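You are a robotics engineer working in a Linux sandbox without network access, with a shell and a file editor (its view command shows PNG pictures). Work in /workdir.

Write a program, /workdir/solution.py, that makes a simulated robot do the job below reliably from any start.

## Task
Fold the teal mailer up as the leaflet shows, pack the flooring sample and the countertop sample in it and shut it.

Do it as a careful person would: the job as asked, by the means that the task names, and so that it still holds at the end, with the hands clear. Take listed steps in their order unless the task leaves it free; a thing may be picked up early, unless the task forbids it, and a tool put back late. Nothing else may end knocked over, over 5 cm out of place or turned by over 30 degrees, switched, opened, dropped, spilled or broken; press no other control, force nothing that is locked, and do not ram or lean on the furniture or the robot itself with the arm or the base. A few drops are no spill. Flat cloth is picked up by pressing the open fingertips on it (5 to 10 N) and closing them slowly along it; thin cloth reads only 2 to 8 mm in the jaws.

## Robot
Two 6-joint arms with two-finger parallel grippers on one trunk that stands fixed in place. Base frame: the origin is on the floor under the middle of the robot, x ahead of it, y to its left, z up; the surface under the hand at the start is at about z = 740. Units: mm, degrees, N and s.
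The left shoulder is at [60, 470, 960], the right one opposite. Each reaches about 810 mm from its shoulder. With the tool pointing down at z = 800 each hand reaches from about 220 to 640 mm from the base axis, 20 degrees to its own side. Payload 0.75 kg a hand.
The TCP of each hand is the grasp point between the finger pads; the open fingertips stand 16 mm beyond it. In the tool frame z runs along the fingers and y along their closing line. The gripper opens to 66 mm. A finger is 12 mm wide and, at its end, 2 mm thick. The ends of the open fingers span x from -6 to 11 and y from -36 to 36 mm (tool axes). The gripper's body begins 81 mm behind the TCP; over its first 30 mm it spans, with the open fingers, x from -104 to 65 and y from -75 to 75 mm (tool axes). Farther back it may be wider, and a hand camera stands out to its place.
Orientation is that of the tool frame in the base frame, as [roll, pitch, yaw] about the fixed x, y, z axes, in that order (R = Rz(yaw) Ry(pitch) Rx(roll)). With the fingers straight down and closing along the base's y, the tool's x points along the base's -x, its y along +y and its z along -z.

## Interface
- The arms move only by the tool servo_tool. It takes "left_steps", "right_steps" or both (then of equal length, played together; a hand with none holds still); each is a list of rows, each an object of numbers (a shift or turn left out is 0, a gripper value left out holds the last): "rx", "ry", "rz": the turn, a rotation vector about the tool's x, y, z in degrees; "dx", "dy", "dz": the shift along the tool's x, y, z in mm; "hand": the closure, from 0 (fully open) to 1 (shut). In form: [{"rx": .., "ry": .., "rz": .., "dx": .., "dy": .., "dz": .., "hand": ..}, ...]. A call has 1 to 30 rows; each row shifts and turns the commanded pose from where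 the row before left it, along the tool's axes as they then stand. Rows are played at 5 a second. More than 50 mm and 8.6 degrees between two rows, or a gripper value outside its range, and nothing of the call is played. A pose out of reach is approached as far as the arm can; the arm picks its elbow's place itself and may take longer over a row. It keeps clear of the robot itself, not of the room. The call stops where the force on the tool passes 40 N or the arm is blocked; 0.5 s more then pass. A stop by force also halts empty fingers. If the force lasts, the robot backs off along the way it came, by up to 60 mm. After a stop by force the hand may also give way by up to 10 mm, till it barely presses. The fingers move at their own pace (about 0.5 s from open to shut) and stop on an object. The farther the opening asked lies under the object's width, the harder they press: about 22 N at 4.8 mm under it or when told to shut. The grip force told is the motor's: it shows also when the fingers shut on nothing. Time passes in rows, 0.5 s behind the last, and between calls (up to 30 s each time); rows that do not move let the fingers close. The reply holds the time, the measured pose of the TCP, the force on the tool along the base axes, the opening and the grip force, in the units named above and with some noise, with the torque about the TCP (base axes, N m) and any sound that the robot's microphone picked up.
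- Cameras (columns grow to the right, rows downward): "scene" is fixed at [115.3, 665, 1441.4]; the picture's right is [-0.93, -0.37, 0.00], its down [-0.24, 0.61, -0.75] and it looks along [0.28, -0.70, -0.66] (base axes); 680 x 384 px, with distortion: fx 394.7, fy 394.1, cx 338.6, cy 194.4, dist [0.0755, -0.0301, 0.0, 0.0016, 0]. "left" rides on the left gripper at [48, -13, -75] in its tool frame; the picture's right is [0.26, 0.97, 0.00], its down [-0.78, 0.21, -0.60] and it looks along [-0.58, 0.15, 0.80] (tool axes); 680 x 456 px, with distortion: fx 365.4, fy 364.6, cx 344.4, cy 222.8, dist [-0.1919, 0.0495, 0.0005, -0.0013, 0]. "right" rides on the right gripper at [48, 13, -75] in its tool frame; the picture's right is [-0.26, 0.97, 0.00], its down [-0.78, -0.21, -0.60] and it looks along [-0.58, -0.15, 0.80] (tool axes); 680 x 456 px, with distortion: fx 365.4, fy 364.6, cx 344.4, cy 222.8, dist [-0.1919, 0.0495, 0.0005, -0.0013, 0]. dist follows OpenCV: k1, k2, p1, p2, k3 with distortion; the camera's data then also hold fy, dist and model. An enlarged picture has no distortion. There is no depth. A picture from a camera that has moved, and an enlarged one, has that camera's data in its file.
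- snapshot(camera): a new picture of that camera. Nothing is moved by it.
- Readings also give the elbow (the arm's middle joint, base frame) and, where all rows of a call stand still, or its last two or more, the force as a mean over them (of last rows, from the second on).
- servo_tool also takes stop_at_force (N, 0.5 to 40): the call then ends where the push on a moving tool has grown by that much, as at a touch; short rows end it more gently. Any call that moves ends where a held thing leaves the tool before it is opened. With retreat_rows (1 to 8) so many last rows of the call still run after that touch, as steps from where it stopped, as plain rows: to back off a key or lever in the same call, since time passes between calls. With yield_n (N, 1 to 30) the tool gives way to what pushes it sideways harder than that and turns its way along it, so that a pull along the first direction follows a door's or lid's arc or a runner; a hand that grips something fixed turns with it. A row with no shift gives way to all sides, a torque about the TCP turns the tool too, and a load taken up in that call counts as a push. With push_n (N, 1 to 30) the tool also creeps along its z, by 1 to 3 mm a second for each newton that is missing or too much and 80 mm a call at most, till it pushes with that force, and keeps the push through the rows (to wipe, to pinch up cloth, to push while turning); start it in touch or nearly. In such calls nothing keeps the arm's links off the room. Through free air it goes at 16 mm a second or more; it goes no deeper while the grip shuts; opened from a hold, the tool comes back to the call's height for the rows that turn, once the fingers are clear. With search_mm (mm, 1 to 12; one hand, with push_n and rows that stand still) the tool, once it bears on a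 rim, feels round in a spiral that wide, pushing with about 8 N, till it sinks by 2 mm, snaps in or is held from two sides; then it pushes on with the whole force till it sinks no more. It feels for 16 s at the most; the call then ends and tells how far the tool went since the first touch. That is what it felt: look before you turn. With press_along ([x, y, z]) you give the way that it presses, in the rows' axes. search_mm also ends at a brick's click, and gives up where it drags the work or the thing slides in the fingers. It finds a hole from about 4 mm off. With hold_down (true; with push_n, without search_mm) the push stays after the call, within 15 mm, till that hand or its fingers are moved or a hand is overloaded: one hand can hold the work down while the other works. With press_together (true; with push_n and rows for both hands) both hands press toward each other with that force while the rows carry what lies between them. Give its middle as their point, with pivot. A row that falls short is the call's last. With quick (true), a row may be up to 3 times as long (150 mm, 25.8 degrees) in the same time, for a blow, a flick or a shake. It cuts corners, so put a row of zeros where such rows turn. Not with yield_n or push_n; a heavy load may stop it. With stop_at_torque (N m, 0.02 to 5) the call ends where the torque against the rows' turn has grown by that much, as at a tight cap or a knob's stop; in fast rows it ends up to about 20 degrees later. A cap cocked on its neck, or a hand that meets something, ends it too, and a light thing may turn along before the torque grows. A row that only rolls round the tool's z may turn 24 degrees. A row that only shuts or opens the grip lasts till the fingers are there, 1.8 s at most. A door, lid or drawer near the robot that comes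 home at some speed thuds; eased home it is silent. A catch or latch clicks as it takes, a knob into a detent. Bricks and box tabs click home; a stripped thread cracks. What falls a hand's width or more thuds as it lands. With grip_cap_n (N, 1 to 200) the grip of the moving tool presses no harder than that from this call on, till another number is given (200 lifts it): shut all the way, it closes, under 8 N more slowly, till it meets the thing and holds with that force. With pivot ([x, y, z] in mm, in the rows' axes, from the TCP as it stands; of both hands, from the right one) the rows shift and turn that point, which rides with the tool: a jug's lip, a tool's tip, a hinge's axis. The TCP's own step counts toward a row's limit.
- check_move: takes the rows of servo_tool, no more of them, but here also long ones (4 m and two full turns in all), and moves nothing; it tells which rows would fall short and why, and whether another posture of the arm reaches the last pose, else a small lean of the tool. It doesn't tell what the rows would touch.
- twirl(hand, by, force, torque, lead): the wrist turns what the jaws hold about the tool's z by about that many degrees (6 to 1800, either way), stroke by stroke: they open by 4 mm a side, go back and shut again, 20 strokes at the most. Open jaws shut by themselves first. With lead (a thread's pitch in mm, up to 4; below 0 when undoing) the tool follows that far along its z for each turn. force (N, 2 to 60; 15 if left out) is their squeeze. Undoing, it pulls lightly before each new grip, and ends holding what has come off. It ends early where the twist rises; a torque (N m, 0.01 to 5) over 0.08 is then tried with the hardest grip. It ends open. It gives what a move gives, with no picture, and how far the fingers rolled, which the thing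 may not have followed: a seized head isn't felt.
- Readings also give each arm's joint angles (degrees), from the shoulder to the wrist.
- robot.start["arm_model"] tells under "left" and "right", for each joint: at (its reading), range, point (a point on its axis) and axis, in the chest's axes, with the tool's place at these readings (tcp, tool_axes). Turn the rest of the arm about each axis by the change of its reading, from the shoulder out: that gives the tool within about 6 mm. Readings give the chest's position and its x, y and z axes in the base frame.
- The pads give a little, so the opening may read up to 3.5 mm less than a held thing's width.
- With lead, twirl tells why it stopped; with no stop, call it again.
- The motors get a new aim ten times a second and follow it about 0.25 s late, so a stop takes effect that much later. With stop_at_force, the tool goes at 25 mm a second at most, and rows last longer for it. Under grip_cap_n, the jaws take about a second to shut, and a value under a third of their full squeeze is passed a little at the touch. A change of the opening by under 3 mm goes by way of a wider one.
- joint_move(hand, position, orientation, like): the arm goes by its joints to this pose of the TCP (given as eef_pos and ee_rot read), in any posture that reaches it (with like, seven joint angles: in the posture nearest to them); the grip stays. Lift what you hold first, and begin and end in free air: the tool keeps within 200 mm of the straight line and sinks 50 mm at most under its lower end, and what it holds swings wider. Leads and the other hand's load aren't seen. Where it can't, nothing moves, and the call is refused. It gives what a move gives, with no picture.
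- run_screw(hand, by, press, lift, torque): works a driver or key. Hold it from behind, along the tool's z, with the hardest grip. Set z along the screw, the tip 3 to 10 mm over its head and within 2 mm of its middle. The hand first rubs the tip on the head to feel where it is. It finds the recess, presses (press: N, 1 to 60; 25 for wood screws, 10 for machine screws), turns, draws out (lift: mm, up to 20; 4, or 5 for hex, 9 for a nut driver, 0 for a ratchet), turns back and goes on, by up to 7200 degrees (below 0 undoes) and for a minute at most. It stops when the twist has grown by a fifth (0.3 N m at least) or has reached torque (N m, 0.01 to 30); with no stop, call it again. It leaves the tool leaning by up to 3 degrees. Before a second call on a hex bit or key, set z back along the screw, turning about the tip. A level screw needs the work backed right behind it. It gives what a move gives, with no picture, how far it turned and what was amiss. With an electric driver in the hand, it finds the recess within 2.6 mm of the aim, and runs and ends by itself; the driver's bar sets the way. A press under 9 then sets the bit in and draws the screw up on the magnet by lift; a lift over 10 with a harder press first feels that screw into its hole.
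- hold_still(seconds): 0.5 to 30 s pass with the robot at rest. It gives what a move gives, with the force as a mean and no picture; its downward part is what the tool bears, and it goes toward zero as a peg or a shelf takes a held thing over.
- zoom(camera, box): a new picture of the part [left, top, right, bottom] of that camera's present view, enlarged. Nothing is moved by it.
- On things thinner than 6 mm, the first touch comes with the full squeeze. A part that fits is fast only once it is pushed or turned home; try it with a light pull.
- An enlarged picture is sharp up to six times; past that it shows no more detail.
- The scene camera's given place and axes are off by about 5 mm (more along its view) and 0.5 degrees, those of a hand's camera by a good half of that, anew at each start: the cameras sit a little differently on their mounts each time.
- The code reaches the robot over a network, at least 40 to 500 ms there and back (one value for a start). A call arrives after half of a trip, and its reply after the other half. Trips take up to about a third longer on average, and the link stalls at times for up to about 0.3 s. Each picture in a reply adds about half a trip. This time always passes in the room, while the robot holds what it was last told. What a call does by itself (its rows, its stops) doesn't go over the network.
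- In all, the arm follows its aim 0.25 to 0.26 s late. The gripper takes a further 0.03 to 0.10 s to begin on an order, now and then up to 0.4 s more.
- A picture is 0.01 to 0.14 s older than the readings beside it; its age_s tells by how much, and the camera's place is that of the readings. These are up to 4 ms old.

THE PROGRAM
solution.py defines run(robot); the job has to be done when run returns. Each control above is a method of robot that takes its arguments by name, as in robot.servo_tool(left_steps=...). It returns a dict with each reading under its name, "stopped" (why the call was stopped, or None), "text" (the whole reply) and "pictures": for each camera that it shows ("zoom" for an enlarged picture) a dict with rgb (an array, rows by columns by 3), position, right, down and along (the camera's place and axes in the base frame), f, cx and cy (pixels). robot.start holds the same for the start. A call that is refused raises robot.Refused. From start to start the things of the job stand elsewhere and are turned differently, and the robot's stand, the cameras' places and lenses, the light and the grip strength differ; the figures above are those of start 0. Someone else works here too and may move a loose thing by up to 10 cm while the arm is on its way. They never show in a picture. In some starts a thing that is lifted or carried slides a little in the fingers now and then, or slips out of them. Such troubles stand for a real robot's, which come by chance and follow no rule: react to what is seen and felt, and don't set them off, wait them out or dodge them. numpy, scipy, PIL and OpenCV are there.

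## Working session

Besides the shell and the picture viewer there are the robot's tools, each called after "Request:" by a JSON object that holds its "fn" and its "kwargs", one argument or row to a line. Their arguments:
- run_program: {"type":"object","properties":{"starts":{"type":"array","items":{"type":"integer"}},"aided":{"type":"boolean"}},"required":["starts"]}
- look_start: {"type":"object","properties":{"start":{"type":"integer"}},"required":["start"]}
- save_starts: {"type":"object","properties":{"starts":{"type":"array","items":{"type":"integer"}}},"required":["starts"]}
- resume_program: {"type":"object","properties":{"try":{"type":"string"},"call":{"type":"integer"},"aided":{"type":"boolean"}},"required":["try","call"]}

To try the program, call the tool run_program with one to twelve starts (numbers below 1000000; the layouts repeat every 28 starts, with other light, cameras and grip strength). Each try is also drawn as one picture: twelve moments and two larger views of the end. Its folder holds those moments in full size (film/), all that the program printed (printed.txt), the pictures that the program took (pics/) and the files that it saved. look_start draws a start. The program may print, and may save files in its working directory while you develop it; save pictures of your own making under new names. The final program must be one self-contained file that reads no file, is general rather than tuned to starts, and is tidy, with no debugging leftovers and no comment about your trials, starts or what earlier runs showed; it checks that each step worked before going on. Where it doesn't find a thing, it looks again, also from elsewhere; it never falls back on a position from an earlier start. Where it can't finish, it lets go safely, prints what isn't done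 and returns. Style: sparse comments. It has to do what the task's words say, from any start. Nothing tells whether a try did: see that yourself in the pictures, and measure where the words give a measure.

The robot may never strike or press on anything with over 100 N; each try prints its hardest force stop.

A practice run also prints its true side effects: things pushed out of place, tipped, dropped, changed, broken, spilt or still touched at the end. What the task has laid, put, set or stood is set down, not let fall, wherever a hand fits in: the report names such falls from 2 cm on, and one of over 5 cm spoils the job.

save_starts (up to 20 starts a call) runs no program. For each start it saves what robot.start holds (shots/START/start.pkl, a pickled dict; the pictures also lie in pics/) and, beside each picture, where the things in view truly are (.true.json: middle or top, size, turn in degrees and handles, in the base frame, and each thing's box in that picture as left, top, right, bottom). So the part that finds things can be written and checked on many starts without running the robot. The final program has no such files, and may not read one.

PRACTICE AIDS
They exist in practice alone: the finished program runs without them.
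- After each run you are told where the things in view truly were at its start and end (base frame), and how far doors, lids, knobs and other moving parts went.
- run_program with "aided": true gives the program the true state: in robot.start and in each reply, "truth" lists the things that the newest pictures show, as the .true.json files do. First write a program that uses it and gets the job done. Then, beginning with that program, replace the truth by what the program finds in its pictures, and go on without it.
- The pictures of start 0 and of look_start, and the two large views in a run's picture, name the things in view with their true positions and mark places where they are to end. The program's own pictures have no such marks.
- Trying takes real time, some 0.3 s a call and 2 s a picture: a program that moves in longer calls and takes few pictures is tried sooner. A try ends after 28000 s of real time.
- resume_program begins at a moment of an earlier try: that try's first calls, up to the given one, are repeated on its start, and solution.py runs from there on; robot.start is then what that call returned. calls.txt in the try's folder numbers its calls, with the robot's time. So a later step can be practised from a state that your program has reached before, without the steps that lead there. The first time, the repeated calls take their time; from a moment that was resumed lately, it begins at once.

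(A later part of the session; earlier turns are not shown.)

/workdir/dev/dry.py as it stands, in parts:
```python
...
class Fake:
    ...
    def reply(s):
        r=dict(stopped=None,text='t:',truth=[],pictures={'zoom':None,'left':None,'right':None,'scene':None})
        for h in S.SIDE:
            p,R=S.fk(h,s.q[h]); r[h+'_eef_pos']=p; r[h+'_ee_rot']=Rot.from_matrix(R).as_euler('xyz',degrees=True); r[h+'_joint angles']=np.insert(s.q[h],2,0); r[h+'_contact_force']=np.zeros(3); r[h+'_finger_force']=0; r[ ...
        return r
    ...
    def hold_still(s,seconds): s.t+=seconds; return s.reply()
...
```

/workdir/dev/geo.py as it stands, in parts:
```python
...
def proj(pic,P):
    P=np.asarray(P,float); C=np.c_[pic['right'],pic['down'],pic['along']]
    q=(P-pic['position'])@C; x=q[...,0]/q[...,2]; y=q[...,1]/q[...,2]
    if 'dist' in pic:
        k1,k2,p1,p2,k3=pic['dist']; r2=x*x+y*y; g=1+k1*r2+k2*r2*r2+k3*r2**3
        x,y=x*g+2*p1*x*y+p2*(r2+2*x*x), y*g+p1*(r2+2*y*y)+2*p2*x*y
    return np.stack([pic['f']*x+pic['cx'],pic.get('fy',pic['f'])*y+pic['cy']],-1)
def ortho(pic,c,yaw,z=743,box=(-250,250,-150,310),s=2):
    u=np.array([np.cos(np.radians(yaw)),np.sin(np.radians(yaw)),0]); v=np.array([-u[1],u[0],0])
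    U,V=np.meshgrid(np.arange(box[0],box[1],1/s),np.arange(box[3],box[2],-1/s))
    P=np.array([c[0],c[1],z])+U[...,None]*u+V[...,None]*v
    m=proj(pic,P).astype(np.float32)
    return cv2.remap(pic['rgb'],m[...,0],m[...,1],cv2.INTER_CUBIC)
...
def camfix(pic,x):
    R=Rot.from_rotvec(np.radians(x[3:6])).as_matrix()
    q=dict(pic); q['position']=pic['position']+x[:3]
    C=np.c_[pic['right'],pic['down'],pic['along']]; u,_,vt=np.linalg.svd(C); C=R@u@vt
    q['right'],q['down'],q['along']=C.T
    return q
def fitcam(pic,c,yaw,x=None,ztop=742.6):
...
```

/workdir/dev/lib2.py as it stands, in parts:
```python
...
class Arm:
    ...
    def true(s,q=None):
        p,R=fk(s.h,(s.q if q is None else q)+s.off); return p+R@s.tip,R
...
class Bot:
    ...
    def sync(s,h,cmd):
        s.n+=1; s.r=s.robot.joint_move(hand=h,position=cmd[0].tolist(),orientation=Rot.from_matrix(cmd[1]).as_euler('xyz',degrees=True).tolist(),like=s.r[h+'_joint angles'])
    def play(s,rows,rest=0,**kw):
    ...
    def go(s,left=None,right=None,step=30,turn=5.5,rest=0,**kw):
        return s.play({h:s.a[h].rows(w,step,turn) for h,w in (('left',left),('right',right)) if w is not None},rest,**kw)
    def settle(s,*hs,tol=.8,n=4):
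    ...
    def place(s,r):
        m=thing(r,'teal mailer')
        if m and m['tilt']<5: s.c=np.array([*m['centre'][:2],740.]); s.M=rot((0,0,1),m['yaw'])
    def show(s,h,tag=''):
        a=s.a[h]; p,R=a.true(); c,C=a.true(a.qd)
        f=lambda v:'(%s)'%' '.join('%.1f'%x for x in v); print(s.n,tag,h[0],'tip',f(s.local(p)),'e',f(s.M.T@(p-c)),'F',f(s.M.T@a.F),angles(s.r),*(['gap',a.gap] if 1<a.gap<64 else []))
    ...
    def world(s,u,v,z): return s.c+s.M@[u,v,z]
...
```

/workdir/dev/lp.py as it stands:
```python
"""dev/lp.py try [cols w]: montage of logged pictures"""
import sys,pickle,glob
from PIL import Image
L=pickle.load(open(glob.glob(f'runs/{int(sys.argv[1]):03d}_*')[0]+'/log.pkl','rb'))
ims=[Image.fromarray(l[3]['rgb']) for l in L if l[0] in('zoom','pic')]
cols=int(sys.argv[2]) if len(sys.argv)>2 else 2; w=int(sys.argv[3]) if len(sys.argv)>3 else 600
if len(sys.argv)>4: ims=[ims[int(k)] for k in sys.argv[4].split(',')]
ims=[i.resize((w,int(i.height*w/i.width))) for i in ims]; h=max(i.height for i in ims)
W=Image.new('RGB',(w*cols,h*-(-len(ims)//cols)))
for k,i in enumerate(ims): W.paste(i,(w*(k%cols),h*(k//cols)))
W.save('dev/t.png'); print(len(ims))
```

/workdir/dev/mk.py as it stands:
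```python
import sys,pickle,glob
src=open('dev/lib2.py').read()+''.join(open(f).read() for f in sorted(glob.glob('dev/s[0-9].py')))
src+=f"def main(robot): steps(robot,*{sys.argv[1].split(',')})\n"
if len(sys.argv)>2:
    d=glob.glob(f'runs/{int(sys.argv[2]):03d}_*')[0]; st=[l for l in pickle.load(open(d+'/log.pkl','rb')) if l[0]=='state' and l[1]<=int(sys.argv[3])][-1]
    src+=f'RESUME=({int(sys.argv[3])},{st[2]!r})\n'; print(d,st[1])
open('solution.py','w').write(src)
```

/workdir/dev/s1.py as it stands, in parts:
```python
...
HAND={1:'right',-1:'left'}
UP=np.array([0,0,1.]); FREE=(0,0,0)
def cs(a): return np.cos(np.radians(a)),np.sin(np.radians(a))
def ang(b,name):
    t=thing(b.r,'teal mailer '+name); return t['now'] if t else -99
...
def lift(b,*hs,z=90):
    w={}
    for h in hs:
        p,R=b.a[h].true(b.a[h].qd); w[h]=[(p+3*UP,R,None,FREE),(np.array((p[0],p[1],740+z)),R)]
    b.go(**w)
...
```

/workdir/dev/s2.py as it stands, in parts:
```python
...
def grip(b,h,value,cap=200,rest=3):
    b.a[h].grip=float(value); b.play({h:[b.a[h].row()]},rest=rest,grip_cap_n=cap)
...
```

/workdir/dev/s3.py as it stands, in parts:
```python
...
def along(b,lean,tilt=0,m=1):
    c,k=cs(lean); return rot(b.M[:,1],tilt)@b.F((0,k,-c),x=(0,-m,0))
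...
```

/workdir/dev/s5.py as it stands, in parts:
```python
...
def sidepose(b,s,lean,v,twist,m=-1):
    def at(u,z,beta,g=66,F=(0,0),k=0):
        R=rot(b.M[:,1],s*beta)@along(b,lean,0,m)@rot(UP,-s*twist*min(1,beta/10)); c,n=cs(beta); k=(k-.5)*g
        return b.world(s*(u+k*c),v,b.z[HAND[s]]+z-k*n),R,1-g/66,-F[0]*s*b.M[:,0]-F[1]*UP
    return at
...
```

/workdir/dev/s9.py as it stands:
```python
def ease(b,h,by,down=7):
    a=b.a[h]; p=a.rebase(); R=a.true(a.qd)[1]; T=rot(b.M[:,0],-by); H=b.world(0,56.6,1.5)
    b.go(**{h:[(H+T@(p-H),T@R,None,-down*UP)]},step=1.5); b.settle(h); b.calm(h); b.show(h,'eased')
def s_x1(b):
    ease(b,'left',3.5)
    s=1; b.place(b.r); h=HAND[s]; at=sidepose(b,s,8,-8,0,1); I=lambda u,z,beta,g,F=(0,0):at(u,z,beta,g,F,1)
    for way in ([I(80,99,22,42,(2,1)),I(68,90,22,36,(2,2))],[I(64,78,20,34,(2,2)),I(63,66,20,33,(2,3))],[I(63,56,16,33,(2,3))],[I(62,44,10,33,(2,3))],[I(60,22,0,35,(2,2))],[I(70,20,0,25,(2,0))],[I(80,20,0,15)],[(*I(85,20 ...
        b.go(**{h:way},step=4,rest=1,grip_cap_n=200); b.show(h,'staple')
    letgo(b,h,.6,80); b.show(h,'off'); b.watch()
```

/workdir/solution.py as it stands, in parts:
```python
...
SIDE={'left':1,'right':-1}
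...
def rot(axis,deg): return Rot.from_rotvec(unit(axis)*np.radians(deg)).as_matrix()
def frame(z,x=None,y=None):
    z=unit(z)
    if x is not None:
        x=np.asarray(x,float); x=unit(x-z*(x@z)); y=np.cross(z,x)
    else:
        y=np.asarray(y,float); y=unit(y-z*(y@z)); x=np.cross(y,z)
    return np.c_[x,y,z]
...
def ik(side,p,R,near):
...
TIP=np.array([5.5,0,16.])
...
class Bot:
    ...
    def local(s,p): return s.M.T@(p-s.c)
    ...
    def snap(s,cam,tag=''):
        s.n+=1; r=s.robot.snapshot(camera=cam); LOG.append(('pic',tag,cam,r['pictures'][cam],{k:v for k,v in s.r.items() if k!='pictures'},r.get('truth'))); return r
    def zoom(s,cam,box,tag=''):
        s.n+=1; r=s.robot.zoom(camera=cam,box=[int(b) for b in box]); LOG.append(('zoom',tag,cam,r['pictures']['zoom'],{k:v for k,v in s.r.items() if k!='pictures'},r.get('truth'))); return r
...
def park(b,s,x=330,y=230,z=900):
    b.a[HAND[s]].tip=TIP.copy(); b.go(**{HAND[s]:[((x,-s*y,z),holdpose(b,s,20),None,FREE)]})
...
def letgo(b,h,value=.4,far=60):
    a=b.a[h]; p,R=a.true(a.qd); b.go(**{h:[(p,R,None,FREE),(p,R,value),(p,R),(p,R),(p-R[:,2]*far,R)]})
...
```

View /workdir/runs/065_start4/film.png

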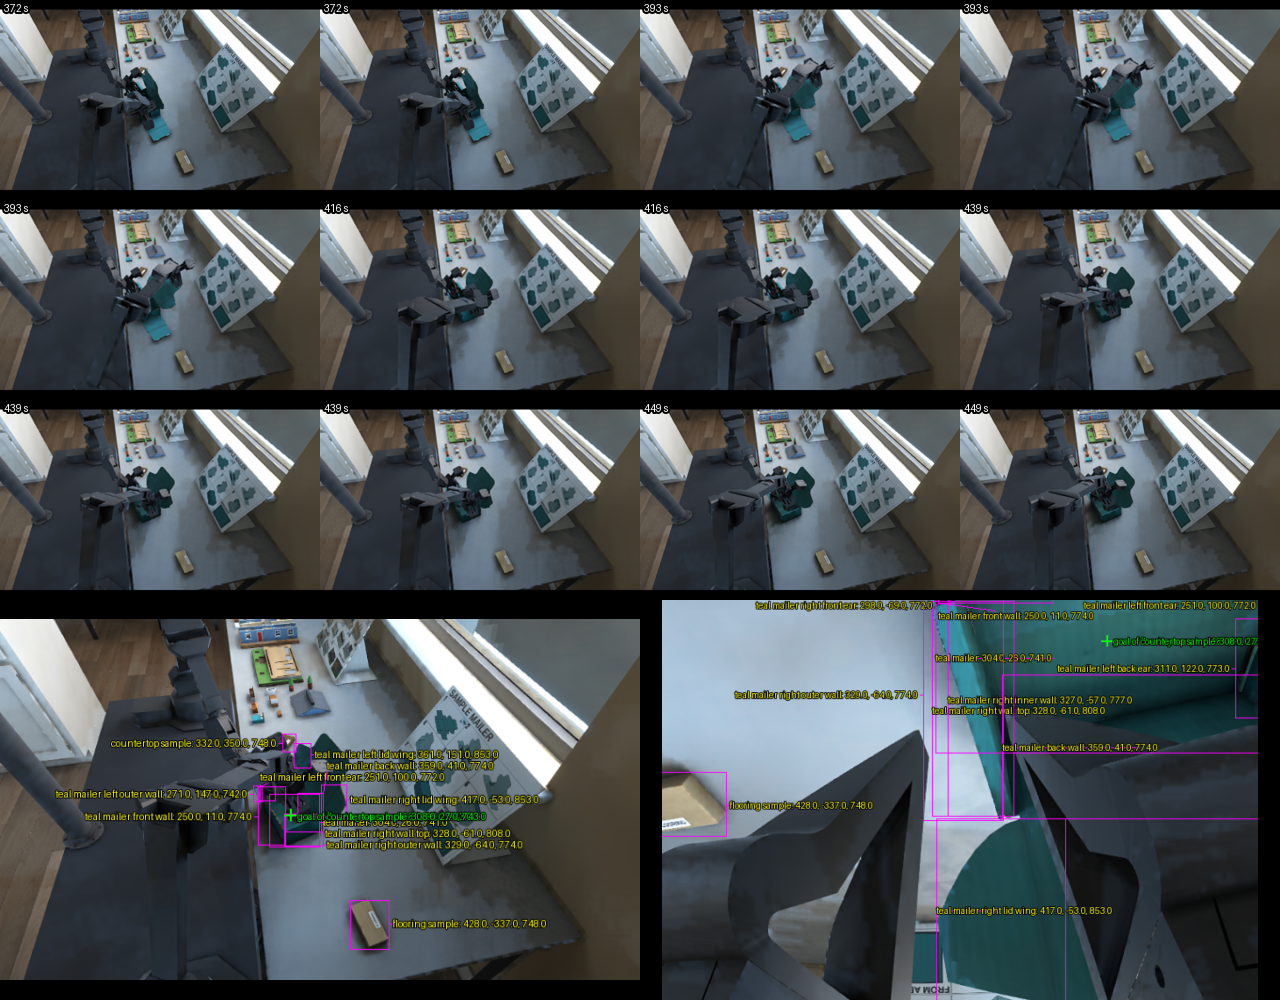

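```bash
cd /workdir
cat >> dev/s9.py <<'E'
def s_x2(b):
    s=1; b.place(b.r); h=HAND[s]; R=b.F((0,0,-1),x=(-1,0,0)); R=along(b,8); z=b.z[h]
    b.go(**{h:[(b.world(88,-8,z+90),R,1,FREE),(b.world(88,-8,z+72),R)]}); b.settle(h); b.show(h,'above')
    for F in (5,10,15,20,25):
        b.go(**{h:[(b.world(88,-8,z+66),R,1,-F*UP)]},rest=2); b.show(h,'press%d'%F)
    lift(b,h,z=120); b.show(h,'off')
E
python3 dev/mk.py x2 65 207
```

```text
runs/065_start4 207
```

Request:
{"fn": "resume_program", "kwargs": {
  "try": "065_start4",
  "call": 207,
  "aided": true
}}

```text
start 4: the program ran to its end; ended at 461 s after 11 calls; force stops 0; side effects: mailer left back ear is still touched; picture: runs/066_start4/film.png
truly, at the start (base frame, mm): teal mailer middle [339.0, 38.0, 741.0], turned -89.0 degrees; flooring sample middle [428.0, -337.0, 748.0], turned 99.0 degrees; teal mailer inside top [343.0, 38.0, 743.0], turned -89.0 degrees; countertop sample middle [332.0, 350.0, 748.0], turned 54.0 degrees; teal mailer left back ear middle [425.0, 155.0, 741.0], turned to 0.0 degrees (shut 90.0, open 0.0); teal mailer left wall top middle [337.0, 200.0, 741.0], turned to 0.0 degrees (shut 90.0, open 0.0); teal mailer left inner wall middle [336.0, 235.0, 741.0], turned to 0.0 degrees (shut 90.0, open 0.0); teal mailer left outer wall middle [337.0, 164.0, 741.0], turned to -0.0 degrees (shut 90.0, open 0.0); teal mailer left lid wing middle [514.0, 147.0, 741.0], turned to 0.0 degrees (shut 90.0, open 0.0); teal mailer right wall top middle [341.0, -124.0, 741.0], turned to 0.0 degrees (shut 90.0, open 0.0); teal mailer back wall middle [428.0, 40.0, 741.0], turned to -0.0 degrees (shut 90.0, open 0.0); teal mailer right outer wall middle [341.0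, -88.0, 741.0], turned to -0.0 degrees (shut 90.0, open 0.0); teal mailer right inner wall middle [342.0, -159.0, 741.0], turned to 0.0 degrees (shut 90.0, open 0.0); teal mailer left front ear middle [250.0, 152.0, 741.0], turned to -0.0 degrees (shut 90.0, open 0.0); teal mailer lid middle [515.0, 41.0, 741.0], turned to -0.0 degrees (shut 90.0, open 0.0); teal mailer right front ear middle [253.0, -78.0, 741.0], turned to -0.0 degrees (shut 90.0, open 0.0)
truly, at the end (base frame, mm): teal mailer middle [304.0, 26.0, 741.0], turned -75.0 degrees; flooring sample middle [428.0, -337.0, 748.0], turned 99.0 degrees; teal mailer inside top [308.0, 27.0, 743.0], turned -75.0 degrees; countertop sample middle [332.0, 350.0, 748.0], turned 54.0 degrees; teal mailer left back ear middle [311.0, 122.0, 773.0], turned to 88.4 degrees (shut 90.0, open 0.0); teal mailer left front ear middle [251.0, 100.0, 772.0], turned to 100.6 degrees (shut 90.0, open 0.0); teal mailer left outer wall middle [271.0, 147.0, 742.0], turned to 0.2 degrees (shut 90.0, open 0.0); teal mailer right wall top middle [328.0, -61.0, 808.0], turned to 69.6 degrees (shut 90.0, open 0.0); teal mailer left lid wing middle [360.0, 151.0, 853.0], turned to 0.3 degrees (shut 90.0, open 0.0); teal mailer left wall top middle [261.0, 182.0, 742.0], turned to 0.4 degrees (shut 90.0, open 0.0); teal mailer right lid wing middle [417.0, -53.0, 853.0], turned to 0.3 degrees (shut 90.0, open 0.0); teal mailer right inner wall middle [327.0, -57.0, 777.0], turned to 108.7 degrees (shut 90.0, open 0.0); teal mailer back wall middle [359.0, 41.0, 774.0], turned to 89.2 degrees (shut 90.0, open 0.0); teal mailer right outer wall middle [329.0, -64.0, 774.0], turned to 89.9 degrees (shut 90.0, open 0.0); teal mailer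 front wall middle [250.0, 11.0, 774.0], turned to 90.3 degrees (shut 90.0, open 0.0); teal mailer left inner wall middle [252.0, 216.0, 742.0], turned to -0.1 degrees (shut 90.0, open 0.0)
truly, parts that move: teal mailer left back ear turns from 90 (shut) to 0 (open) degrees: 0 at the start, 0 to 89.6 on the way, 88.4 at the end; teal mailer left wall top turns from 90 (shut) to 0 (open) degrees: 0 at the start, 0 to 0.4 on the way, 0.4 at the end; teal mailer left inner wall turns from 90 (shut) to 0 (open) degrees: 0 at the start, -0.1 to 0 on the way, -0.1 at the end; teal mailer left outer wall turns from 90 (shut) to 0 (open) degrees: -0 at the start, -0 to 0.3 on the way, 0.2 at the end; teal mailer left lid wing turns from 90 (shut) to 0 (open) degrees: 0 at the start, 0 to 0.4 on the way, 0.3 at the end; teal mailer right wall top turns from 90 (shut) to 0 (open) degrees: 0 at the start, 0 to 98.2 on the way, 69.6 at the end; teal mailer back wall turns from 90 (shut) to 0 (open) degrees: -0 at the start, -0 to 92.4 on the way, 89.2 at the end; teal mailer right outer wall turns from 90 (shut) to 0 (open) degrees: -0 at the start, -0 to 90.7 on the way, 89.9 at the end
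== x2 from call 207
212 above r tip (87.3 -8.0 68.3) e (-0.7 -0.0 -0.1) F (-6.6 7.0 -3.1) M304,26,741/-75/0 bw=89 lbe=88 lfe=101 rbe=90 rfe=90 riw=109 row=90 rwt=70
213 press5 r tip (86.6 -8.0 67.0) e (-1.4 0.0 4.6) F (2.1 -1.6 18.2) M304,26,741/-75/0 bw=89 lbe=88 lfe=101 rbe=90 rfe=90 riw=109 row=90 rwt=69
214 press10 r tip (86.7 -8.0 66.9) e (-1.3 0.0 4.5) F (-0.1 -0.8 20.8) M304,26,741/-75/0 bw=89 lbe=88 lfe=101 rbe=90 rfe=90 riw=109 row=90 rwt=69
215 press15 r tip (86.5 -7.9 66.8) e (-1.5 0.1 4.4) F (-2.6 1.6 27.3) M304,26,741/-75/0 bw=89 lbe=88 lfe=101 rbe=90 rfe=90 riw=109 row=90 rwt=69
216 press20 r tip (87.1 -8.0 66.8) e (-0.9 -0.0 4.4) F (-0.2 0.5 29.8) M304,26,741/-75/0 bw=89 lbe=88 lfe=101 rbe=90 rfe=90 riw=108 row=90 rwt=70
217 press25 r tip (87.0 -8.0 66.7) e (-1.0 -0.0 4.3) F (-4.4 5.3 36.2) M304,26,741/-75/0 bw=89 lbe=88 lfe=101 rbe=90 rfe=90 riw=108 row=90 rwt=70
218 off r tip (86.7 -8.8 118.9) e (-1.3 -0.8 -1.1) F (0.2 0.0 -4.6) M304,26,741/-75/0 bw=89 lbe=88 lfe=101 rbe=90 rfe=90 riw=109 row=90 rwt=70
== end 218
real 22
```

```bash
cd /workdir; cat >> dev/s9.py <<'E'
def camlook(b,h,target,eye,up):
    sg=SIDE[h]; pos=np.array([48,-13*sg,-75.]); C=np.array([[.26*sg,.97,0],[-.78,.21*sg,-.6],[-.58,.15*sg,.8]]).T
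    u,_,vt=np.linalg.svd(C); C=u@vt
    W=frame(target-eye,y=-np.asarray(up,float)); R=W@C.T
    return eye-R@pos+R@TIP,R
def s_x3(b):
    h='right'; b.place(b.r); letgo(b,'left',.6,90); b.show('left','free'); park(b,-1)
    for eye,tg in (((10,-20,190),(85,0,3)),((40,-10,170),(85,-10,3))):
        p,R=camlook(b,h,b.world(*tg),b.world(*eye),b.M@(0,1,0)); print(b.local(p),R[:,2]@b.M)
        b.go(right=[(p,R,0,FREE)],rest=2); b.snap('right'); b.zoom('right',(170,110,510,340))
    b.show(h,'end')
E
python3 dev/mk.py x3 66 218; python3 - <<'E'
import sys; sys.path.insert(0,'.')
import solution as S, numpy as np
class B: pass
b=B(); b.M=S.rot((0,0,1),-75); b.c=np.array([304,26,740.]); W=lambda *x:b.c+b.M@x
for eye,tg in (((10,-20,190),(85,0,3)),((40,-10,170),(85,-10,3))):
    p,R=S.camlook(b,'right',W(*tg),W(*eye),b.M@(0,1,0)); print(b.M.T@(p-b.c),R[:,2]@b.M,S.ik('right',p-R@S.TIP,R,np.array([60,30,90,0,45,50.])))
E
```

```text
runs/066_start4 218
[44.5  8.5 99.1] [ 0.3  0.7 -0.7] [  77.4   39.2   85.5  -54.1   63.4 -111.9]
[64.1  8.8 73.5] [ 0.2  0.6 -0.8] [  73.7   36.6   92.   -49.8   54.  -109.8]
```

```bash
cd /workdir; sed -i 's/(((10,-20,190),(85,0,3)),((40,-10,170),(85,-10,3)))/(((10,-20,205),(85,0,3)),((50,-10,205),(85,-10,3)))/' dev/s9.py; python3 dev/mk.py x3 66 218
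```

```text
runs/066_start4 218
```

Request:
{"fn": "resume_program", "kwargs": {
  "try": "066_start4",
  "call": 218,
  "aided": true
}}

```text
start 4: the program ran to its end; ended at 479 s after 9 calls; force stops 0; side effects: none; picture: runs/067_start4/film.png
truly, at the start (base frame, mm): teal mailer middle [339.0, 38.0, 741.0], turned -89.0 degrees; flooring sample middle [428.0, -337.0, 748.0], turned 99.0 degrees; teal mailer inside top [343.0, 38.0, 743.0], turned -89.0 degrees; countertop sample middle [332.0, 350.0, 748.0], turned 54.0 degrees; teal mailer left back ear middle [425.0, 155.0, 741.0], turned to 0.0 degrees (shut 90.0, open 0.0); teal mailer left wall top middle [337.0, 200.0, 741.0], turned to 0.0 degrees (shut 90.0, open 0.0); teal mailer left inner wall middle [336.0, 235.0, 741.0], turned to 0.0 degrees (shut 90.0, open 0.0); teal mailer left outer wall middle [337.0, 164.0, 741.0], turned to -0.0 degrees (shut 90.0, open 0.0); teal mailer left lid wing middle [514.0, 147.0, 741.0], turned to 0.0 degrees (shut 90.0, open 0.0); teal mailer right wall top middle [341.0, -124.0, 741.0], turned to 0.0 degrees (shut 90.0, open 0.0); teal mailer back wall middle [428.0, 40.0, 741.0], turned to -0.0 degrees (shut 90.0, open 0.0); teal mailer right outer wall middle [341.0, -88.0, 741.0], turned to -0.0 degrees (shut 90.0, open 0.0); teal mailer right inner wall middle [342.0, -159.0, 741.0], turned to 0.0 degrees (shut 90.0, open 0.0); teal mailer left front ear middle [250.0, 152.0, 741.0], turned to -0.0 degrees (shut 90.0, open 0.0); teal mailer lid middle [515.0, 41.0, 741.0], turned to -0.0 degrees (shut 90.0, open 0.0); teal mailer right front ear middle [253.0, -78.0, 741.0], turned to -0.0 degrees (shut 90.0, open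 0.0)
truly, at the end (base frame, mm): teal mailer middle [302.0, 25.0, 742.0], turned -75.0 degrees; flooring sample middle [428.0, -337.0, 748.0], turned 99.0 degrees; countertop sample middle [332.0, 350.0, 748.0], turned 54.0 degrees; teal mailer right wall top middle [326.0, -62.0, 808.0], turned to 69.5 degrees (shut 90.0, open 0.0); teal mailer right inner wall middle [325.0, -58.0, 777.0], turned to 108.8 degrees (shut 90.0, open 0.0); teal mailer right outer wall middle [327.0, -65.0, 774.0], turned to 89.9 degrees (shut 90.0, open 0.0); teal mailer right back ear middle [360.0, -53.0, 776.0], turned to 89.5 degrees (shut 90.0, open 0.0); teal mailer left lid wing middle [370.0, 153.0, 850.0], turned to 0.3 degrees (shut 90.0, open 0.0); teal mailer right lid wing middle [425.0, -52.0, 850.0], turned to 0.3 degrees (shut 90.0, open 0.0); teal mailer front wall middle [248.0, 10.0, 774.0], turned to 90.3 degrees (shut 90.0, open 0.0); teal mailer lid middle [397.0, 50.0, 850.0], turned to -29.5 degrees (shut 90.0, open 0.0); teal mailer back wall middle [361.0, 41.0, 774.0], turned to 82.3 degrees (shut 90.0, open 0.0); teal mailer left front ear middle [250.0, 99.0, 773.0], turned to 100.6 degrees (shut 90.0, open 0.0); teal mailer left back ear middle [313.0, 122.0, 776.0], turned to 88.5 degrees (shut 90.0, open 0.0); teal mailer tuck flap middle [447.0, 64.0, 916.0], turned to -1.3 degrees (shut 90.0, open 0.0); teal mailer left inner wall middle [251.0, 215.0, 742.0], turned to -0.1 degrees (shut 90.0, open 0.0)
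truly, parts that move: teal mailer left back ear turns from 90 (shut) to 0 (open) degrees: 0 at the start, 0 to 88.5 on the way, 88.5 at the end; teal mailer left wall top turns from 90 (shut) to 0 (open) degrees: 0 at the start, 0 to 0.4 on the way, 0.4 at the end; teal mailer left inner wall turns from 90 (shut) to 0 (open) degrees: 0 at the start, -0.1 to 0 on the way, -0.1 at the end; teal mailer left outer wall turns from 90 (shut) to 0 (open) degrees: -0 at the start, -0 to 0.2 on the way, -0 at the end; teal mailer left lid wing turns from 90 (shut) to 0 (open) degrees: 0 at the start, 0 to 0.4 on the way, 0.3 at the end; teal mailer right wall top turns from 90 (shut) to 0 (open) degrees: 0 at the start, 0 to 70 on the way, 69.5 at the end; teal mailer back wall turns from 90 (shut) to 0 (open) degrees: -0 at the start, -0 to 89.2 on the way, 82.3 at the end; teal mailer right outer wall turns from 90 (shut) to 0 (open) degrees: -0 at the start, -0 to 90.4 on the way, 89.9 at the end
== x3 from call 218
219 free l tip (-92.6 -30.8 111.9) e (-1.9 1.2 -2.6) F (-0.8 2.3 -4.6) M302,25,742/-75/0 fw=90 l=-30 lbe=88 lfe=101 rfe=90 riw=109 row=90 rwt=70 gap 26.0
[ 42.2   7.9 113.1] [ 0.3  0.7 -0.7]
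[ 65.2   8.8 106.7] [ 0.1  0.6 -0.8]
227 end r tip (65.8 8.6 104.2) e (0.6 -0.2 -2.5) F (-9.3 4.0 -3.0) M302,25,742/-75/0 bw=82 fw=90 l=-30 lbe=88 lfe=101 rbe=90 rfe=90 riw=109 row=90 rwt=70 tf=-1
== end 227
real 26
```

```bash
cd /workdir; python3 dev/lp.py 67 2 680
```

```text
4
```

View /workdir/dev/t.png

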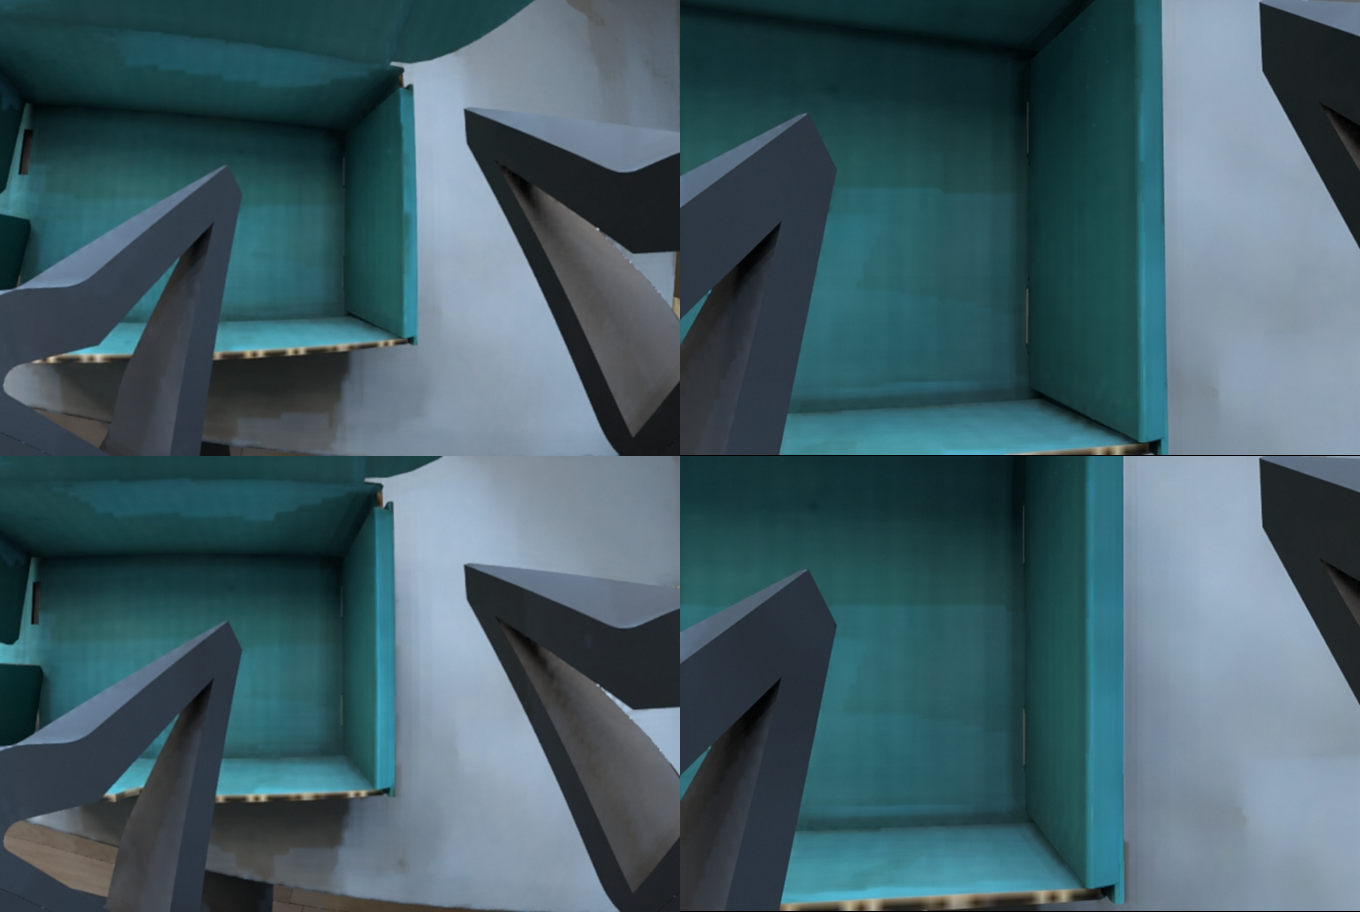

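```bash
cd /workdir; cat > dev/c4.py <<'E'
import sys,pickle,json,numpy as np,cv2
sys.path.insert(0,'dev'); from geo import *
from PIL import Image
ims=[]
for n in range(28):
    st=pickle.load(open(f'shots/{n}/start.pkl','rb'))
    import glob
    T=json.load(open(glob.glob(f'shots/{n}/pics/*scene.true.json')[0])); T=T if isinstance(T,list) else T.get('things',T)
    m=[t for t in T if t['name']=='teal mailer']
    if not m: continue
    m=m[0]
    for h,s in (('left',-1),('right',1)):
        pic=st['pictures'][h]
        try: x,k,e=fitcam(pic,m['centre'],m['yaw'])
        except Exception: continue
        if k<120 or e>.6: continue
        q=camfix(pic,x); a=np.radians(m['yaw']); P=np.array([m['centre'][0]+s*87*np.cos(a),m['centre'][1]+s*87*np.sin(a),743]); p=proj(q,P)
        d=np.linalg.norm(P-q['position'])
        if 60<p[0]<620 and 40<p[1]<260:
            im=ortho(q,m['centre'],m['yaw'],743,(70,245,-60,60) if s>0 else (-245,-70,-60,60),4)
            if s<0: im=im[:,::-1].copy()
            for u in range(70,245,5): cv2.line(im,((u-70)*4,235),((u-70)*4,245+10*(u%10==0)),(255,255,0),1)
            cv2.putText(im,f'{n} {h} d{d:.0f} k{k}',(200,20),0,.6,(255,255,255)); ims.append(im)
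print(len(ims)); ims=ims[:4]
Image.fromarray(np.vstack([np.hstack(ims[i:i+2]) for i in range(0,len(ims)-1,2)])).save('dev/t.png')
E
python3 dev/c4.py
```

```text
9
```

View /workdir/dev/t.png

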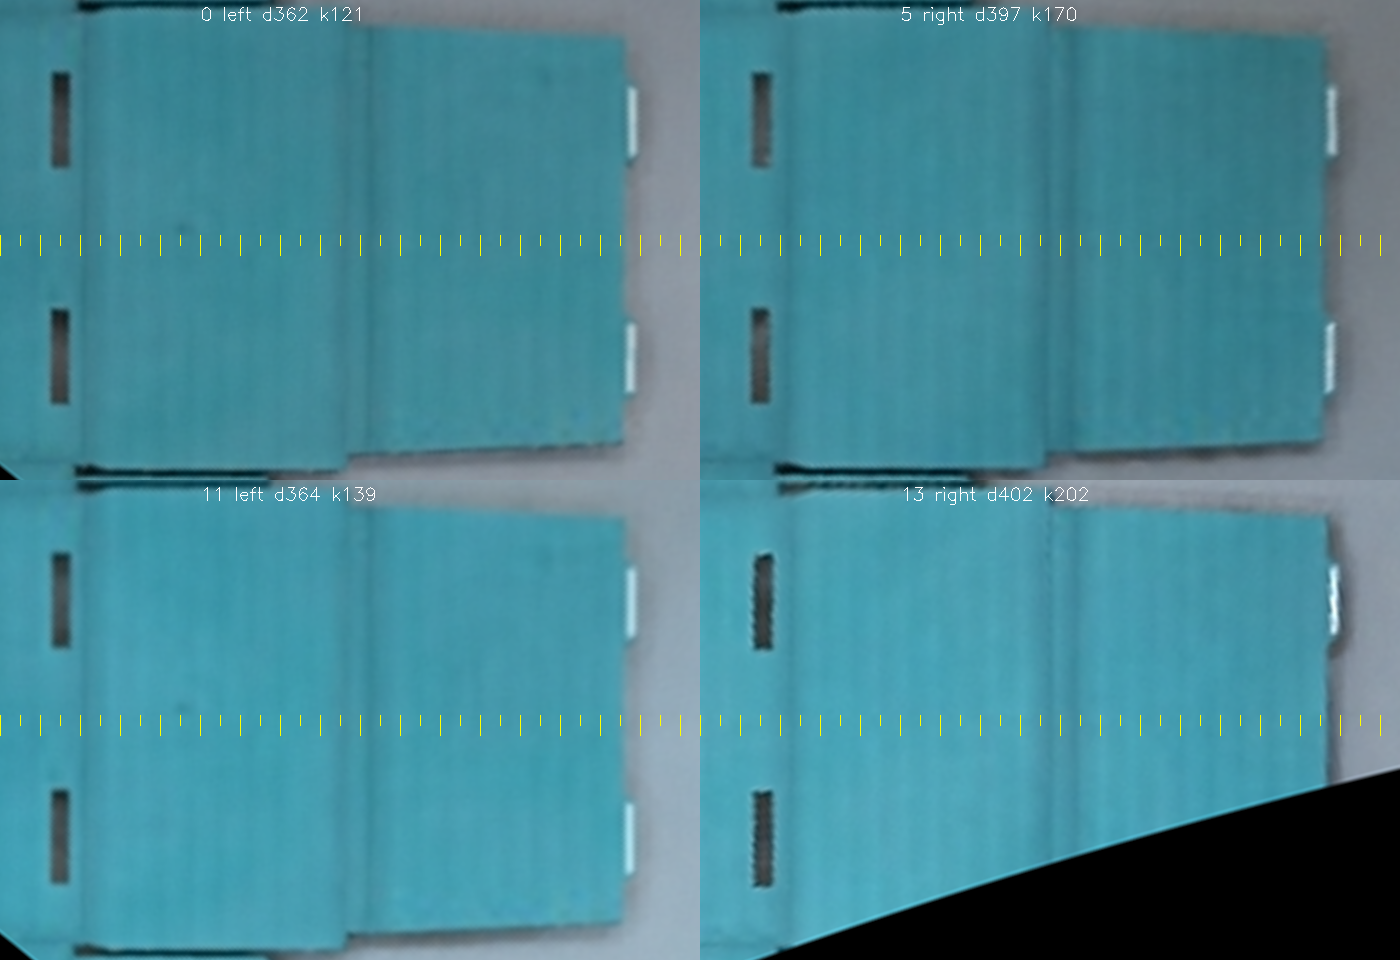

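```bash
cd /workdir; cat >> dev/s9.py <<'E'
def chain(b,w='right'):
    t=np.cumsum([ang(b,w+' '+n) for n in ('outer wall','wall top','inner wall')]); P=np.array([93.3,1.5])+np.cumsum([L*np.array(cs(a)) for L,a in zip((65,6.7,64),t)],0)
    a=b.a[w]; print(b.n,'ang',np.diff(t,prepend=0),'H3',P[1],'tab',P[2],'gap',a.gap,'grip',b.r[w+'_finger_force'],'tip',b.local(a.true()[0]),{k:v for k,v in b.r.items() if 'sound' in k or 'heard' in k} or '')
def s_x4(b):
    s=1; b.place(b.r); h=HAND[s]; at=sidepose(b,s,8,-8,0,1); I=lambda u,z,beta,g,F=(0,0):at(u,z,beta,g,F,1); chain(b)
    for u in (63,66,69,72,74,76,78,80,82,84):
        b.go(**{h:[I(u,14,0,93-u,(2,0))]},step=4,rest=3); chain(b)
    grip(b,h,1); chain(b)
    for g in (12,16,24):
        grip(b,h,1-g/66); chain(b)
E
python3 dev/mk.py x4 65 203
```

```text
runs/065_start4 203
```

Request:
{"fn": "resume_program", "kwargs": {
  "try": "065_start4",
  "call": 203,
  "aided": true
}}

```text
start 4: the program ran to its end; ended at 467 s after 17 calls; force stops 0; side effects: mailer left back ear is still touched; picture: runs/068_start4/film.png
truly, at the start (base frame, mm): teal mailer middle [339.0, 38.0, 741.0], turned -89.0 degrees; flooring sample middle [428.0, -337.0, 748.0], turned 99.0 degrees; teal mailer inside top [343.0, 38.0, 743.0], turned -89.0 degrees; countertop sample middle [332.0, 350.0, 748.0], turned 54.0 degrees; teal mailer left back ear middle [425.0, 155.0, 741.0], turned to 0.0 degrees (shut 90.0, open 0.0); teal mailer left wall top middle [337.0, 200.0, 741.0], turned to 0.0 degrees (shut 90.0, open 0.0); teal mailer left inner wall middle [336.0, 235.0, 741.0], turned to 0.0 degrees (shut 90.0, open 0.0); teal mailer left outer wall middle [337.0, 164.0, 741.0], turned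 to -0.0 degrees (shut 90.0, open 0.0); teal mailer left lid wing middle [514.0, 147.0, 741.0], turned to 0.0 degrees (shut 90.0, open 0.0); teal mailer right wall top middle [341.0, -124.0, 741.0], turned to 0.0 degrees (shut 90.0, open 0.0); teal mailer back wall middle [428.0, 40.0, 741.0], turned to -0.0 degrees (shut 90.0, open 0.0); teal mailer right outer wall middle [341.0, -88.0, 741.0], turned to -0.0 degrees (shut 90.0, open 0.0); teal mailer right inner wall middle [342.0, -159.0, 741.0], turned to 0.0 degrees (shut 90.0, open 0.0); teal mailer left front ear middle [250.0, 152.0, 741.0], turned to -0.0 degrees (shut 90.0, open 0.0); teal mailer lid middle [515.0, 41.0, 741.0], turned to -0.0 degrees (shut 90.0, open 0.0); teal mailer right front ear middle [253.0, -78.0, 741.0], turned to -0.0 degrees (shut 90.0, open 0.0)
truly, at the end (base frame, mm): teal mailer middle [304.0, 25.0, 742.0], turned -75.0 degrees; flooring sample middle [428.0, -337.0, 748.0], turned 99.0 degrees; teal mailer inside top [308.0, 26.0, 743.0], turned -75.0 degrees; countertop sample middle [332.0, 350.0, 748.0], turned 54.0 degrees; teal mailer right outer wall middle [328.0, -66.0, 774.0], turned to 89.6 degrees (shut 90.0, open 0.0); teal mailer right inner wall middle [327.0, -59.0, 776.0], turned to 99.0 degrees (shut 90.0, open 0.0); teal mailer right front ear middle [297.0, -71.0, 773.0], turned to 89.5 degrees (shut 90.0, open 0.0); teal mailer left back ear middle [311.0, 120.0, 774.0], turned to 88.7 degrees (shut 90.0, open 0.0); teal mailer right wall top middle [328.0, -62.0, 807.0], turned to 80.3 degrees (shut 90.0, open 0.0); teal mailer left front ear middle [251.0, 98.0, 773.0], turned to 100.6 degrees (shut 90.0, open 0.0); teal mailer left outer wall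 middle [270.0, 146.0, 742.0], turned to 0.3 degrees (shut 90.0, open 0.0); teal mailer left lid wing middle [362.0, 150.0, 852.0], turned to 0.3 degrees (shut 90.0, open 0.0); teal mailer left wall top middle [261.0, 181.0, 742.0], turned to 0.4 degrees (shut 90.0, open 0.0); teal mailer back wall middle [359.0, 40.0, 774.0], turned to 88.3 degrees (shut 90.0, open 0.0); teal mailer front wall middle [249.0, 10.0, 774.0], turned to 90.2 degrees (shut 90.0, open 0.0); teal mailer left inner wall middle [251.0, 215.0, 742.0], turned to -0.1 degrees (shut 90.0, open 0.0)
truly, parts that move: teal mailer left back ear turns from 90 (shut) to 0 (open) degrees: 0 at the start, 0 to 90.2 on the way, 88.7 at the end; teal mailer left wall top turns from 90 (shut) to 0 (open) degrees: 0 at the start, 0 to 0.4 on the way, 0.4 at the end; teal mailer left inner wall turns from 90 (shut) to 0 (open) degrees: 0 at the start, -0.1 to 0 on the way, -0.1 at the end; teal mailer left outer wall turns from 90 (shut) to 0 (open) degrees: -0 at the start, -0 to 0.3 on the way, 0.3 at the end; teal mailer left lid wing turns from 90 (shut) to 0 (open) degrees: 0 at the start, 0 to 0.4 on the way, 0.3 at the end; teal mailer right wall top turns from 90 (shut) to 0 (open) degrees: 0 at the start, 0 to 98 on the way, 80.3 at the end; teal mailer back wall turns from 90 (shut) to 0 (open) degrees: -0 at the start, -0 to 92.4 on the way, 88.3 at the end; teal mailer right outer wall turns from 90 (shut) to 0 (open) degrees: -0 at the start, -0 to 90.7 on the way, 89.6 at the end
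== x4 from call 203
203 ang [88.9 98.  51.9] H3 [87.9 65.7] tab [54.7 10.9] gap 35.2 grip 0.6 tip [76.6 -8.4 21.1] 
  !! 204 stopped in row 5 (right hand): the held thing left the tool; the commanded pose is now the measured one []
206 ang [89.1 98.  58.5] H3 [87.7 65.7] tab [61.2  7.4] gap 30.5 grip 2.1 tip [75.8 -6.6 14.9] 
207 ang [89.2 98.  63.3] H3 [87.6 65.7] tab [66.2  5.3] gap 27.7 grip 1.4 tip [79.  -9.7 12.6] 
208 ang [89.1 95.4 66.8] H3 [87.6 66. ] tab [67.1  5.3] gap 25.4 grip 7.5 tip [80.3 -9.8 13.4] 
209 ang [89.  87.6 77.6] H3 [87.7 66.9] tab [70.3  5.3] gap 22.3 grip 8.5 tip [82.2 -8.8 14.3] 
210 ang [89.  82.9 84.3] H3 [87.8 67.4] tab [72.5  5.3] gap 20.7 grip 7.0 tip [83.1 -9.2 14.4] 
211 ang [89.1 80.1 88.5] H3 [87.7 67.7] tab [74.1  5.2] gap 19.2 grip 10.9 tip [83.8 -9.  14.5] 
212 ang [89.3 74.5 97.3] H3 [87.7 68.4] tab [77.8  5.1] gap 16.2 grip 6.7 tip [85.1 -8.8 14.5] 
213 ang [ 89.5  72.  101.6] H3 [87.5 68.6] tab [79.8  5.1] gap 14.9 grip 6.7 tip [86.3 -8.7 14.2] 
214 ang [ 89.7  69.5 106.9] H3 [87.4 68.9] tab [83.  5.] gap 12.3 grip 5.5 tip [87.4 -8.4 14.3] 
  !! 215 stopped in row 4 (right hand): the held thing left the tool; the commanded pose is now the measured one []
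216 ang [ 89.7  79.1 101.1] H3 [87.1 67.8] tab [87.   3.8] gap 9.1 grip 3.4 tip [89.6 -9.5 13. ] 
217 ang [ 89.7  79.2 101.1] H3 [87.1 67.8] tab [87.1  3.8] gap 8.4 grip 24.0 tip [89.7 -9.5 12.9] 
  !! 218 None ['heard: click, click']
218 ang [89.7 80.2 99.4] H3 [87.  67.7] tab [86.3  3.7] gap 12.9 grip 0.7 tip [90.7 -9.7 13. ] {'heard': 'click, click'}
219 ang [89.6 80.3 99. ] H3 [87.2 67.7] tab [85.9  3.7] gap 15.6 grip 0.0 tip [91.1 -9.4 13.1] 
220 ang [89.6 80.3 99. ] H3 [87.2 67.7] tab [85.9  3.7] gap 24.4 grip 0.0 tip [91.1 -9.1 13.6] 
== end 220
real 44
```

```bash
cd /workdir
cat >> dev/s9.py <<'E'
def s_x5(b):
    s=1; h=HAND[s]; letgo(b,h,.6,80); b.place(b.r); R=along(b,8); z=b.z[h]
    b.go(**{h:[(b.world(88,-8,z+90),R,1,FREE),(b.world(88,-8,z+72),R)]}); b.settle(h); chain(b)
    for F in (2,10,20):
        b.go(**{h:[(b.world(88,-8,z+68),R,1,-F*UP)]},rest=2); chain(b); b.show(h)
    lift(b,h,z=120); chain(b); letgo(b,'left',.6,90); chain(b); b.show('left'); b.n+=1; b.r=b.robot.hold_still(seconds=20); chain(b); b.show('left')
E
python3 dev/mk.py x5 68 220
```

```text
runs/068_start4 220
```

Request:
{"fn": "resume_program", "kwargs": {
  "try": "068_start4",
  "call": 220,
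  "aided": true
}}

```text
start 4: the program ran to its end; ended at 503 s after 12 calls; force stops 0; side effects: none; picture: runs/069_start4/film.png
truly, at the start (base frame, mm): teal mailer middle [339.0, 38.0, 741.0], turned -89.0 degrees; flooring sample middle [428.0, -337.0, 748.0], turned 99.0 degrees; teal mailer inside top [343.0, 38.0, 743.0], turned -89.0 degrees; countertop sample middle [332.0, 350.0, 748.0], turned 54.0 degrees; teal mailer left back ear middle [425.0, 155.0, 741.0], turned to 0.0 degrees (shut 90.0, open 0.0); teal mailer left wall top middle [337.0, 200.0, 741.0], turned to 0.0 degrees (shut 90.0, open 0.0); teal mailer left inner wall middle [336.0, 235.0, 741.0], turned to 0.0 degrees (shut 90.0, open 0.0); teal mailer left outer wall middle [337.0, 164.0, 741.0], turned to -0.0 degrees (shut 90.0, open 0.0); teal mailer left lid wing middle [514.0, 147.0, 741.0], turned to 0.0 degrees (shut 90.0, open 0.0); teal mailer right wall top middle [341.0, -124.0, 741.0], turned to 0.0 degrees (shut 90.0, open 0.0); teal mailer back wall middle [428.0, 40.0, 741.0], turned to -0.0 degrees (shut 90.0, open 0.0); teal mailer right outer wall middle [341.0, -88.0, 741.0], turned to -0.0 degrees (shut 90.0, open 0.0); teal mailer right inner wall middle [342.0, -159.0, 741.0], turned to 0.0 degrees (shut 90.0, open 0.0); teal mailer left front ear middle [250.0, 152.0, 741.0], turned to -0.0 degrees (shut 90.0, open 0.0); teal mailer lid middle [515.0, 41.0, 741.0], turned to -0.0 degrees (shut 90.0, open 0.0); teal mailer right front ear middle [253.0, -78.0, 741.0], turned to -0.0 degrees (shut 90.0, open 0.0)
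truly, at the end (base frame, mm): teal mailer middle [302.0, 25.0, 742.0], turned -75.0 degrees; flooring sample middle [428.0, -337.0, 748.0], turned 99.0 degrees; teal mailer inside top [306.0, 26.0, 743.0], turned -75.0 degrees; countertop sample middle [332.0, 350.0, 748.0], turned 54.0 degrees; teal mailer right wall top middle [325.0, -62.0, 808.0], turned to 69.7 degrees (shut 90.0, open 0.0); teal mailer left front ear middle [250.0, 99.0, 773.0], turned to 100.6 degrees (shut 90.0, open 0.0); teal mailer right lid wing middle [425.0, -52.0, 849.0], turned to 0.3 degrees (shut 90.0, open 0.0); teal mailer right inner wall middle [324.0, -58.0, 777.0], turned to 108.1 degrees (shut 90.0, open 0.0); teal mailer right outer wall middle [326.0, -65.0, 774.0], turned to 89.8 degrees (shut 90.0, open 0.0); teal mailer left back ear middle [314.0, 122.0, 776.0], turned to 89.0 degrees (shut 90.0, open 0.0); teal mailer front wall middle [248.0, 11.0, 774.0], turned to 90.4 degrees (shut 90.0, open 0.0); teal mailer lid middle [398.0, 50.0, 849.0], turned to -29.6 degrees (shut 90.0, open 0.0); teal mailer left lid wing middle [371.0, 153.0, 849.0], turned to 0.3 degrees (shut 90.0, open 0.0); teal mailer left outer wall middle [270.0, 147.0, 742.0], turned to -0.0 degrees (shut 90.0, open 0.0); teal mailer back wall middle [361.0, 41.0, 774.0], turned to 81.8 degrees (shut 90.0, open 0.0); teal mailer left wall top middle [261.0, 182.0, 742.0], turned to 0.4 degrees (shut 90.0, open 0.0)
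truly, parts that move: teal mailer left back ear turns from 90 (shut) to 0 (open) degrees: 0 at the start, 0 to 90.2 on the way, 89 at the end; teal mailer left wall top turns from 90 (shut) to 0 (open) degrees: 0 at the start, 0 to 0.4 on the way, 0.4 at the end; teal mailer left inner wall turns from 90 (shut) to 0 (open) degrees: 0 at the start, -0.1 to 0 on the way, -0.1 at the end; teal mailer left outer wall turns from 90 (shut) to 0 (open) degrees: -0 at the start, -0 to 0.3 on the way, -0 at the end; teal mailer left lid wing turns from 90 (shut) to 0 (open) degrees: 0 at the start, 0 to 0.4 on the way, 0.3 at the end; teal mailer right wall top turns from 90 (shut) to 0 (open) degrees: 0 at the start, 0 to 98 on the way, 69.7 at the end; teal mailer back wall turns from 90 (shut) to 0 (open) degrees: -0 at the start, -0 to 89.2 on the way, 81.8 at the end; teal mailer right outer wall turns from 90 (shut) to 0 (open) degrees: -0 at the start, -0 to 90 on the way, 89.8 at the end
== x5 from call 220
226 ang [ 89.8  69.6 108.4] H3 [87.3 68.9] tab [84.8  4.9] gap 0.1 grip 19.1 tip [90.9 -7.7 68.3] 
227 ang [ 89.8  69.7 108.2] H3 [87.3 68.8] tab [84.7  4.9] gap 0.1 grip 18.9 tip [90.6 -6.7 66.6] 
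227  r tip (90.6 -6.7 66.6) e (2.6 1.3 2.2) F (1.7 -3.2 9.4) M304,26,741/-75/0 bw=88 fw=90 lbe=89 lfe=101 rfe=90 riw=108 row=90 rwt=70
228 ang [ 89.8  69.9 108. ] H3 [87.2 68.8] tab [84.7  4.9] gap 0.1 grip 19.2 tip [90.4 -6.7 66.4] 
228  r tip (90.4 -6.7 66.4) e (2.4 1.3 2.0) F (0.1 -0.9 17.8) M304,26,741/-75/0 bw=88 fw=90 lbe=89 lfe=101 rfe=90 riw=108 row=90 rwt=70
229 ang [ 89.8  70.  107.8] H3 [87.2 68.8] tab [84.6  4.9] gap 0.1 grip 18.9 tip [90.4 -6.7 66.2] 
229  r tip (90.4 -6.7 66.2) e (2.4 1.3 1.8) F (0.1 0.4 25.2) M304,26,741/-75/0 bw=88 fw=90 lbe=89 lfe=101 rfe=90 riw=108 row=90 rwt=70
230 ang [ 89.8  69.8 108. ] H3 [87.2 68.8] tab [84.6  4.9] gap 0.1 grip 19.0 tip [ 90.6  -6.4 118.5] 
231 ang [ 89.8  69.7 108.1] H3 [87.3 68.8] tab [84.6  4.9] gap 0.1 grip 18.8 tip [ 90.1  -6.2 120.1] 
231  l tip (-90.9 -29.9 116.7) e (-0.3 2.0 2.3) F (-0.3 0.7 -4.3) M302,25,742/-75/0 bw=82 fw=90 l=-30 lbe=89 lfe=101 rfe=90 riw=108 row=90 rwt=70 gap 25.9
232 ang [ 89.8  69.7 108.1] H3 [87.3 68.8] tab [84.6  4.9] gap 0.1 grip 19.2 tip [ 90.1  -6.2 120.1] 
232  l tip (-90.9 -29.9 116.7) e (-0.3 2.0 2.3) F (-0.3 0.7 -4.3) M302,25,742/-75/0 bw=82 fw=90 l=-30 lbe=89 lfe=101 rfe=90 riw=108 row=90 rwt=70 gap 25.9
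== end 232
real 38
```

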